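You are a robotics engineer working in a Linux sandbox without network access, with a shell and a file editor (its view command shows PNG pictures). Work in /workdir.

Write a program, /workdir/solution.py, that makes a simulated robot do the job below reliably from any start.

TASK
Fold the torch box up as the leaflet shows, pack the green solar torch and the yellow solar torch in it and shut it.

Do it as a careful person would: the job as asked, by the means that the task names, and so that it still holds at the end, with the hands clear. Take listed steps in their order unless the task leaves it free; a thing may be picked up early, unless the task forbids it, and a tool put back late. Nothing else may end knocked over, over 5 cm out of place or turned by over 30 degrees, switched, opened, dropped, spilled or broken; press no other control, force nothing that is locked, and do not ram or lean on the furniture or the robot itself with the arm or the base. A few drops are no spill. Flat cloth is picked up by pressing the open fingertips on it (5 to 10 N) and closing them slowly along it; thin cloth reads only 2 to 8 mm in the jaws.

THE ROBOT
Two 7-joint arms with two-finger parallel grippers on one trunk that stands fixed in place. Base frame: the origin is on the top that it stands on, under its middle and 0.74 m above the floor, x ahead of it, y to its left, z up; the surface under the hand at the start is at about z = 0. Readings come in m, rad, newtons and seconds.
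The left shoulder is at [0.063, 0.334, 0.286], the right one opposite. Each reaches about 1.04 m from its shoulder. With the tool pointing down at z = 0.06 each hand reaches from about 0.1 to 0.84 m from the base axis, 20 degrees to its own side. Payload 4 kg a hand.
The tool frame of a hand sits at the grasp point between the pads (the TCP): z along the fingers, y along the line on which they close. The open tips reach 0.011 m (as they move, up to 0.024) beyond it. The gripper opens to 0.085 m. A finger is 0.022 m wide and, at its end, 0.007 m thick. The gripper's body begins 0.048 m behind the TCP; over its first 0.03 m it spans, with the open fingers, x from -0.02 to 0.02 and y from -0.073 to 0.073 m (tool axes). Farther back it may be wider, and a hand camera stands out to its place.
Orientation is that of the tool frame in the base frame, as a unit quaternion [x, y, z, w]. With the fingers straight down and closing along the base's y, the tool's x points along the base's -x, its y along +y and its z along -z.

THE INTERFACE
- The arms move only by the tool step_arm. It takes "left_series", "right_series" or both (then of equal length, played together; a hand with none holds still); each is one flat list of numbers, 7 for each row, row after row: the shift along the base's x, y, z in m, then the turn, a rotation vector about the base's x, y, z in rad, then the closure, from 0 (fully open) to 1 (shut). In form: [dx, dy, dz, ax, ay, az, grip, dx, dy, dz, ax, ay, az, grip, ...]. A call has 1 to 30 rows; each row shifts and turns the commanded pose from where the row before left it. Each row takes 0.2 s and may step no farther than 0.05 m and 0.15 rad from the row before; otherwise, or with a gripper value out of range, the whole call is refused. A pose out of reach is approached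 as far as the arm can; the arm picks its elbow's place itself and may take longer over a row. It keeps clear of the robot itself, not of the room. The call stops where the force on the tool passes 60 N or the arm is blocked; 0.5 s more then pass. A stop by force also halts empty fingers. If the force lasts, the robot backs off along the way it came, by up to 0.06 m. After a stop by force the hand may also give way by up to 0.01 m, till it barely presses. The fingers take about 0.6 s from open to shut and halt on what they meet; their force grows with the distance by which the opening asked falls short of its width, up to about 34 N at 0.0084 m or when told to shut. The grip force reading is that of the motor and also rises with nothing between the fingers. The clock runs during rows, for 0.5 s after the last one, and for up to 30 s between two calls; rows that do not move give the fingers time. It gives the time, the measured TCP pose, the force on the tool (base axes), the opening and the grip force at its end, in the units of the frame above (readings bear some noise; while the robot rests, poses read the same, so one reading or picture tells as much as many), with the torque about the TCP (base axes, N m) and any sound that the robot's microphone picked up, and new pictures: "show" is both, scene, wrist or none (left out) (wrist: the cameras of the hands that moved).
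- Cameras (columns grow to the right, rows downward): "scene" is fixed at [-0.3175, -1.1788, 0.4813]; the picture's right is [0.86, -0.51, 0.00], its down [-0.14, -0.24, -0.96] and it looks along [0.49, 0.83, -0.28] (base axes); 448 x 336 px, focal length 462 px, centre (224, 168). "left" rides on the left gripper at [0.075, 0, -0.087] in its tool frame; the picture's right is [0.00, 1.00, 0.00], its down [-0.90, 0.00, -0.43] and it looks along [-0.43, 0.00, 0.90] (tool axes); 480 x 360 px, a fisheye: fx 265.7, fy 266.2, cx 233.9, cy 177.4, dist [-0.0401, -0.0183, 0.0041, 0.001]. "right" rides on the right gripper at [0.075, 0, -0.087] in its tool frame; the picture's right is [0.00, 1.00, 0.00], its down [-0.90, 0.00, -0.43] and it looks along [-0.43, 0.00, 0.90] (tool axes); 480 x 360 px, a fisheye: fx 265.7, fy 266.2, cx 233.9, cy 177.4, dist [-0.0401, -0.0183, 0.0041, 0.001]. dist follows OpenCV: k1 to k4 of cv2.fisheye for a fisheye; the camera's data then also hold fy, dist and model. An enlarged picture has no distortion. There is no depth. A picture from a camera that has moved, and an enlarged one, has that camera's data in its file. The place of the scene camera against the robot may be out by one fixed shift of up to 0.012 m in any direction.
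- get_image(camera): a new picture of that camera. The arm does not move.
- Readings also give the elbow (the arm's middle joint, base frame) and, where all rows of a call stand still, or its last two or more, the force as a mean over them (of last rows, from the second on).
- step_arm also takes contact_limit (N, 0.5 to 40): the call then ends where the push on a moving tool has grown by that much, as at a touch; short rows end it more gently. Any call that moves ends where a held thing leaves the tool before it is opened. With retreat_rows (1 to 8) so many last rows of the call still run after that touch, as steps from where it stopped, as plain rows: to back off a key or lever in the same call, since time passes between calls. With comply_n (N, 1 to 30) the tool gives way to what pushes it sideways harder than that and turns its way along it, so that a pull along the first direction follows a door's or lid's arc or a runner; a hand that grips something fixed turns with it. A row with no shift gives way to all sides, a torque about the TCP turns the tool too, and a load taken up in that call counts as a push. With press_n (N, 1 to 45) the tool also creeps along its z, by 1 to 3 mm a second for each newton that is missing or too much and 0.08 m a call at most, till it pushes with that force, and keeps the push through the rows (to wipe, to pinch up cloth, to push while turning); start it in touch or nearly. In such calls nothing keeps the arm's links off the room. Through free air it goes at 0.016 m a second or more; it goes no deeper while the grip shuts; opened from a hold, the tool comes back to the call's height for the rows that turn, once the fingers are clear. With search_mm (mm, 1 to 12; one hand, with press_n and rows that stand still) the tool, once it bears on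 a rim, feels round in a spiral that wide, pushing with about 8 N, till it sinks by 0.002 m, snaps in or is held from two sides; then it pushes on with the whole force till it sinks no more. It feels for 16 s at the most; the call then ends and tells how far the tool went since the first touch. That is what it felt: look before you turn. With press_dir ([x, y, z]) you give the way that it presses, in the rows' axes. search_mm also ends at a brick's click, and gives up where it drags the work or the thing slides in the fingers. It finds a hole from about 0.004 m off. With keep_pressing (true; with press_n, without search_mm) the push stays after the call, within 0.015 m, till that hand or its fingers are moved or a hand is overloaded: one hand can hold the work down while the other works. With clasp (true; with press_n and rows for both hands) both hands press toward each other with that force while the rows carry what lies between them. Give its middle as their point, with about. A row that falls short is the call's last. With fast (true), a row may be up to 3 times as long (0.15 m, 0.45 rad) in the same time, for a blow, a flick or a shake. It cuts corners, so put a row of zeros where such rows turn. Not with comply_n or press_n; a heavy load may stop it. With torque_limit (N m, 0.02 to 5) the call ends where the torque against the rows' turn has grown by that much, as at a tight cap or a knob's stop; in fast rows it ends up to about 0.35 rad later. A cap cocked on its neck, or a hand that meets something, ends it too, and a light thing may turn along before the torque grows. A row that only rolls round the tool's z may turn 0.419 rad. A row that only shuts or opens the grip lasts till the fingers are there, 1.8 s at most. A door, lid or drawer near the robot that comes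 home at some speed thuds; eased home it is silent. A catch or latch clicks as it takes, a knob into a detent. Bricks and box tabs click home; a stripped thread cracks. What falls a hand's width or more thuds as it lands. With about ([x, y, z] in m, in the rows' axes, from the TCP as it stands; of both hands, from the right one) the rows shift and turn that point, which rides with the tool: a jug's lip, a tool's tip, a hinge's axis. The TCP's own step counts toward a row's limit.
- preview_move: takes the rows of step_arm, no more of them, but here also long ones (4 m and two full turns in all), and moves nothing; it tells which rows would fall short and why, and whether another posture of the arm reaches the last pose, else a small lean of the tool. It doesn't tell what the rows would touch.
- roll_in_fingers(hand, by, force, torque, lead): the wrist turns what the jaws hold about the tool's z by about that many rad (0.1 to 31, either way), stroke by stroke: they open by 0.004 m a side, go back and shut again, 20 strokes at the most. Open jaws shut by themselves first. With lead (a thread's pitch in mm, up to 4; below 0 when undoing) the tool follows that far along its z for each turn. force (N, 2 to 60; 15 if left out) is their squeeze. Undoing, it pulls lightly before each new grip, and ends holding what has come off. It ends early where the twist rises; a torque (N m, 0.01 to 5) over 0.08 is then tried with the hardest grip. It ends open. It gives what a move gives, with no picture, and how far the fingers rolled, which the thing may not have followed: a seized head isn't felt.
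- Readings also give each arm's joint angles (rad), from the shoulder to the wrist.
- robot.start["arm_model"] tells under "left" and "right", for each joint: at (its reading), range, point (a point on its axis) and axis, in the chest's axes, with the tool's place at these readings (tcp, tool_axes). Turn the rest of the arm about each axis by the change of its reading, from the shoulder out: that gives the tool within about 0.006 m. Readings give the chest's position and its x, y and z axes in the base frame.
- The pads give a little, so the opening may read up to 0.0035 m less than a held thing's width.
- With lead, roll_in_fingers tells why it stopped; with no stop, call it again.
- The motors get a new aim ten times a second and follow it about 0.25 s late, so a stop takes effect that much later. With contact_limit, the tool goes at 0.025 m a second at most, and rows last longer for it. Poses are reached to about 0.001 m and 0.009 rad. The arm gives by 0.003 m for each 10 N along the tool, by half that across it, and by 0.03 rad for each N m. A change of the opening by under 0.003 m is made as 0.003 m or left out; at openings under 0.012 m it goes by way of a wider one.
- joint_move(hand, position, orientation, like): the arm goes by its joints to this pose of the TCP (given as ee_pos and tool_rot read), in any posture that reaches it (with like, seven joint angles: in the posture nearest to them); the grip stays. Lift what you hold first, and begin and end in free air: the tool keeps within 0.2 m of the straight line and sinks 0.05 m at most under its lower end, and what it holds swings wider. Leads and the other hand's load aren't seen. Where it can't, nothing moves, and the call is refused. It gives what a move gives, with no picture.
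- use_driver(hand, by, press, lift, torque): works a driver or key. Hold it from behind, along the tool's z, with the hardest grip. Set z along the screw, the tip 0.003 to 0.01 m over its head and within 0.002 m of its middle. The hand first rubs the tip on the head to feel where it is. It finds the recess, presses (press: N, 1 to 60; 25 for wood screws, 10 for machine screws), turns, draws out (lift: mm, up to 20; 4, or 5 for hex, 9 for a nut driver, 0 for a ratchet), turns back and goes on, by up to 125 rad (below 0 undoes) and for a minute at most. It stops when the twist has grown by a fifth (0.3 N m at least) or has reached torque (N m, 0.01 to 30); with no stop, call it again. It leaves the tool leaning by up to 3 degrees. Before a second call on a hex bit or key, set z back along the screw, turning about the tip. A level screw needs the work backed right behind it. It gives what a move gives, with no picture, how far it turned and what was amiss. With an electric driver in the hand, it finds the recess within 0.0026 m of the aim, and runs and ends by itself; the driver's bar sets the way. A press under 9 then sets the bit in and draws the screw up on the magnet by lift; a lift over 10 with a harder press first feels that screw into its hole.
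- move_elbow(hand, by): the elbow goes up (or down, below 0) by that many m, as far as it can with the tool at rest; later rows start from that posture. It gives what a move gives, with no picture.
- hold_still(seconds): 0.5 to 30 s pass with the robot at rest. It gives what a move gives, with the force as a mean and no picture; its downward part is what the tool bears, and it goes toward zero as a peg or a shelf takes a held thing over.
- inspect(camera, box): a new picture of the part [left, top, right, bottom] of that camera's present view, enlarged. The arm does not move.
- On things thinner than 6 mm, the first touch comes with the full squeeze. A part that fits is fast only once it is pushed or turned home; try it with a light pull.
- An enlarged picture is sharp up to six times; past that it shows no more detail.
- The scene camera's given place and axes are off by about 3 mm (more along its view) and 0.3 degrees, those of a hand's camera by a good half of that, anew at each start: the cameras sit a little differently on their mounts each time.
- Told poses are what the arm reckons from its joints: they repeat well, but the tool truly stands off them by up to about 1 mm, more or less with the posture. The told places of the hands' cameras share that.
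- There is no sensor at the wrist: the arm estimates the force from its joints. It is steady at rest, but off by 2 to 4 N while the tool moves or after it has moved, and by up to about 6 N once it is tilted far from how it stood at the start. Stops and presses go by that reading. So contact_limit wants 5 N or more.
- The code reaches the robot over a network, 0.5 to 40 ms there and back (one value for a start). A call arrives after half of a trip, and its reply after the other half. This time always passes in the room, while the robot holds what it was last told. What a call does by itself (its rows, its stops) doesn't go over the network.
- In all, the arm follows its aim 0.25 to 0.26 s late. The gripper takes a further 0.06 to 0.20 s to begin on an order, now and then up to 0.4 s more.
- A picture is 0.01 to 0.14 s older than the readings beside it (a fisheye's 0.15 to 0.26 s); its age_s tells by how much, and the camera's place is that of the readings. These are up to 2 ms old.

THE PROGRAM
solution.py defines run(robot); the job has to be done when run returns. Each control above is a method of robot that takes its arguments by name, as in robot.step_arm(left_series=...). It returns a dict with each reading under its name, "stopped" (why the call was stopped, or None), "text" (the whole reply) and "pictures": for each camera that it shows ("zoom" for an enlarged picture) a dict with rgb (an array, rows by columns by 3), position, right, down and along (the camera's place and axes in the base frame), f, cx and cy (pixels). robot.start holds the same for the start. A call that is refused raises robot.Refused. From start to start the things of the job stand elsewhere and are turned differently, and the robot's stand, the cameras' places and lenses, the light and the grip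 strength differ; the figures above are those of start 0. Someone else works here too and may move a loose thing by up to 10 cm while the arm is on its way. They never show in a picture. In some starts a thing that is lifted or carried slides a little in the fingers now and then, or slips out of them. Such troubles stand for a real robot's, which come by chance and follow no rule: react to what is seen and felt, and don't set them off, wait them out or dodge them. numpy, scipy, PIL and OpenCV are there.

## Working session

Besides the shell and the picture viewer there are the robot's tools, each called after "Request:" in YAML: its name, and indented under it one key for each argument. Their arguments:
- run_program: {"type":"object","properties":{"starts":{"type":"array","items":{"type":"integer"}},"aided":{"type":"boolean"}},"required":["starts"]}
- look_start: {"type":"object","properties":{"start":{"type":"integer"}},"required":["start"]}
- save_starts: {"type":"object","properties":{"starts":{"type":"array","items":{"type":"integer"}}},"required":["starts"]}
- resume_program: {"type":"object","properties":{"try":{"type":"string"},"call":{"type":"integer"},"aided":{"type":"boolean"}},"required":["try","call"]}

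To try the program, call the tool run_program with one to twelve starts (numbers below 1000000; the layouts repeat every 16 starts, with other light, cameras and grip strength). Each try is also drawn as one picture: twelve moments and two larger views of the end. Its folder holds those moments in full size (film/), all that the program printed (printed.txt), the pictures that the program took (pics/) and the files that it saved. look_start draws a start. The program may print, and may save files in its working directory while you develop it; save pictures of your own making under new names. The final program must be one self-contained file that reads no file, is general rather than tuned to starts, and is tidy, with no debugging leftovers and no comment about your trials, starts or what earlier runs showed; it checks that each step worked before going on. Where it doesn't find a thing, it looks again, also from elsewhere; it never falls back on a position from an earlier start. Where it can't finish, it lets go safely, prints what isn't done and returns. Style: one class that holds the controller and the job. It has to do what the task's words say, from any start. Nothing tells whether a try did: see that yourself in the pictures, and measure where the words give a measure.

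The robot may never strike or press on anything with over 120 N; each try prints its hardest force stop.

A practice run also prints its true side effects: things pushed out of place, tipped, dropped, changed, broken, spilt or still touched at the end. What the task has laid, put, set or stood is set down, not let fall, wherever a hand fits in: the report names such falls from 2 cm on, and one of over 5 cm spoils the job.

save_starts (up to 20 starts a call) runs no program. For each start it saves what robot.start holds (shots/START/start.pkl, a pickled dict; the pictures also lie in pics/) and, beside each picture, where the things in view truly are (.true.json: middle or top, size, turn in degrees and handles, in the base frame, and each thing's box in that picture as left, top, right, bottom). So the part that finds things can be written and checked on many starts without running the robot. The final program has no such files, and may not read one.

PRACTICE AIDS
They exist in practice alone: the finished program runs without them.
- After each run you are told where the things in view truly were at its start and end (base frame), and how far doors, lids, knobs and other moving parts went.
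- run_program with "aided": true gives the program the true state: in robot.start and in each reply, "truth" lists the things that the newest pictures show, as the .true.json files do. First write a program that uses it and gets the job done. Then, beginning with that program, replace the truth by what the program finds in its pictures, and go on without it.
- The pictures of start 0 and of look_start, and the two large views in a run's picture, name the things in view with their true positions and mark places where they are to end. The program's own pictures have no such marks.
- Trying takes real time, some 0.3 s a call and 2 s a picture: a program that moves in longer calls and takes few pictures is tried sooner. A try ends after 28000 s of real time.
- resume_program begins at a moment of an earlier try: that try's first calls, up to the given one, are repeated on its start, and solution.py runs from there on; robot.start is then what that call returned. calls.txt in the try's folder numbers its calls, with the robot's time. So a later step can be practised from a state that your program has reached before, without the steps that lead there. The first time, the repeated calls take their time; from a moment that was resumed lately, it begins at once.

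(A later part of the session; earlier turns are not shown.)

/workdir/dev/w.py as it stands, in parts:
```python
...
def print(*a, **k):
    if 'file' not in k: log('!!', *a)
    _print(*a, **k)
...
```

View /workdir/b.png

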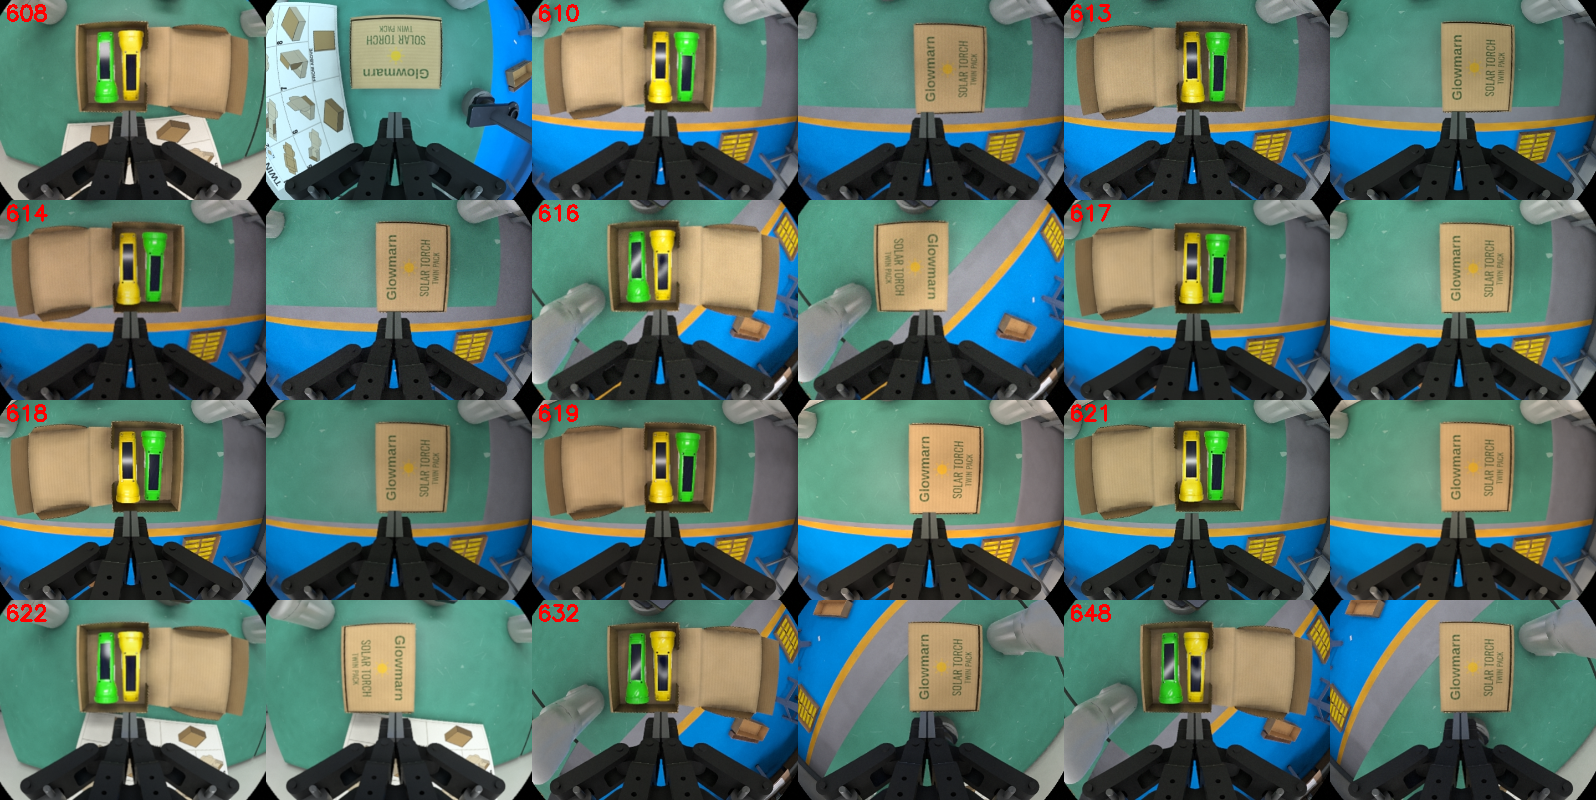

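```bash
cd /workdir && cmp solution.py dev/final_v13.py && echo same && python3 -c "import ast;ast.parse(open('solution.py').read());print('parses')" && wc -l solution.py && grep -nE "open\(|truth|imwrite|\.save\(|pickle|np\.load" solution.py; grep -n "^class \|^def " solution.py
```

```text
same
parses
1747 solution.py
63:class Trouble(Exception):
69:def unit(v):
74:def turn(axis, degrees):
78:def heading(degrees):
82:def bearing(v):
86:def wrap(degrees):
90:def raised(outward, degrees):
95:def downward(camera, lean=0.0, toward=None):
102:def tip_reach(opening):
107:def shifted(keys, by):
111:def other(hand):
115:def balls(start, end, radius, count):
121:def gap(a, b):
127:def clearance(a, cloud):
132:def specks(points):
141:def rim(corners):
149:def panels():
174:def place(thing):
178:def pose_of(thing):
182:def posed(pose):
186:def spins(poses):
190:def carried(points, poses):
195:def grid_steps(poses, pose):
200:def card_frames(box):
210:def card_faces(box):
215:def torch_frame(torch):
221:def torch_faces(torch):
228:def cell_faces(torch):
233:def leaflet_faces(leaflet):
239:def table_faces(table):
243:def covering(faces, rounds=5):
248:def torch_points(torch):
256:def bend(view, angle):
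260:def project(view, points):
266:def rays(view, pixels):
273:def hidden(eye, directions, screen):
280:def sample(image, pixels):
284:def silhouette(view, faces):
293:def hsv(rgb):
297:def filtered(mask, operation, size):
301:def colour_casts(rgb):
308:def colour_maps(rgb, cast, covered):
330:def charted(views):
342:def overlap(views, kind, faces):
347:def agreement(views, kind, faces):
353:def strays(views, faces):
363:def settle(views, kind, shape, starts, step, finest, creases=()):
382:def either_way(torch):
387:def fit_torch(views, *starts):
395:def slide_in_fingers(view, goal):
403:def has_moved(view, box):
410:def remounted(view, change):
416:def edge_offsets(view, faces, reach):
430:def fit_card(views, box, spreads, mount_spread=1e-6):
462:class TorchPacker:
1746:def run(robot):
```

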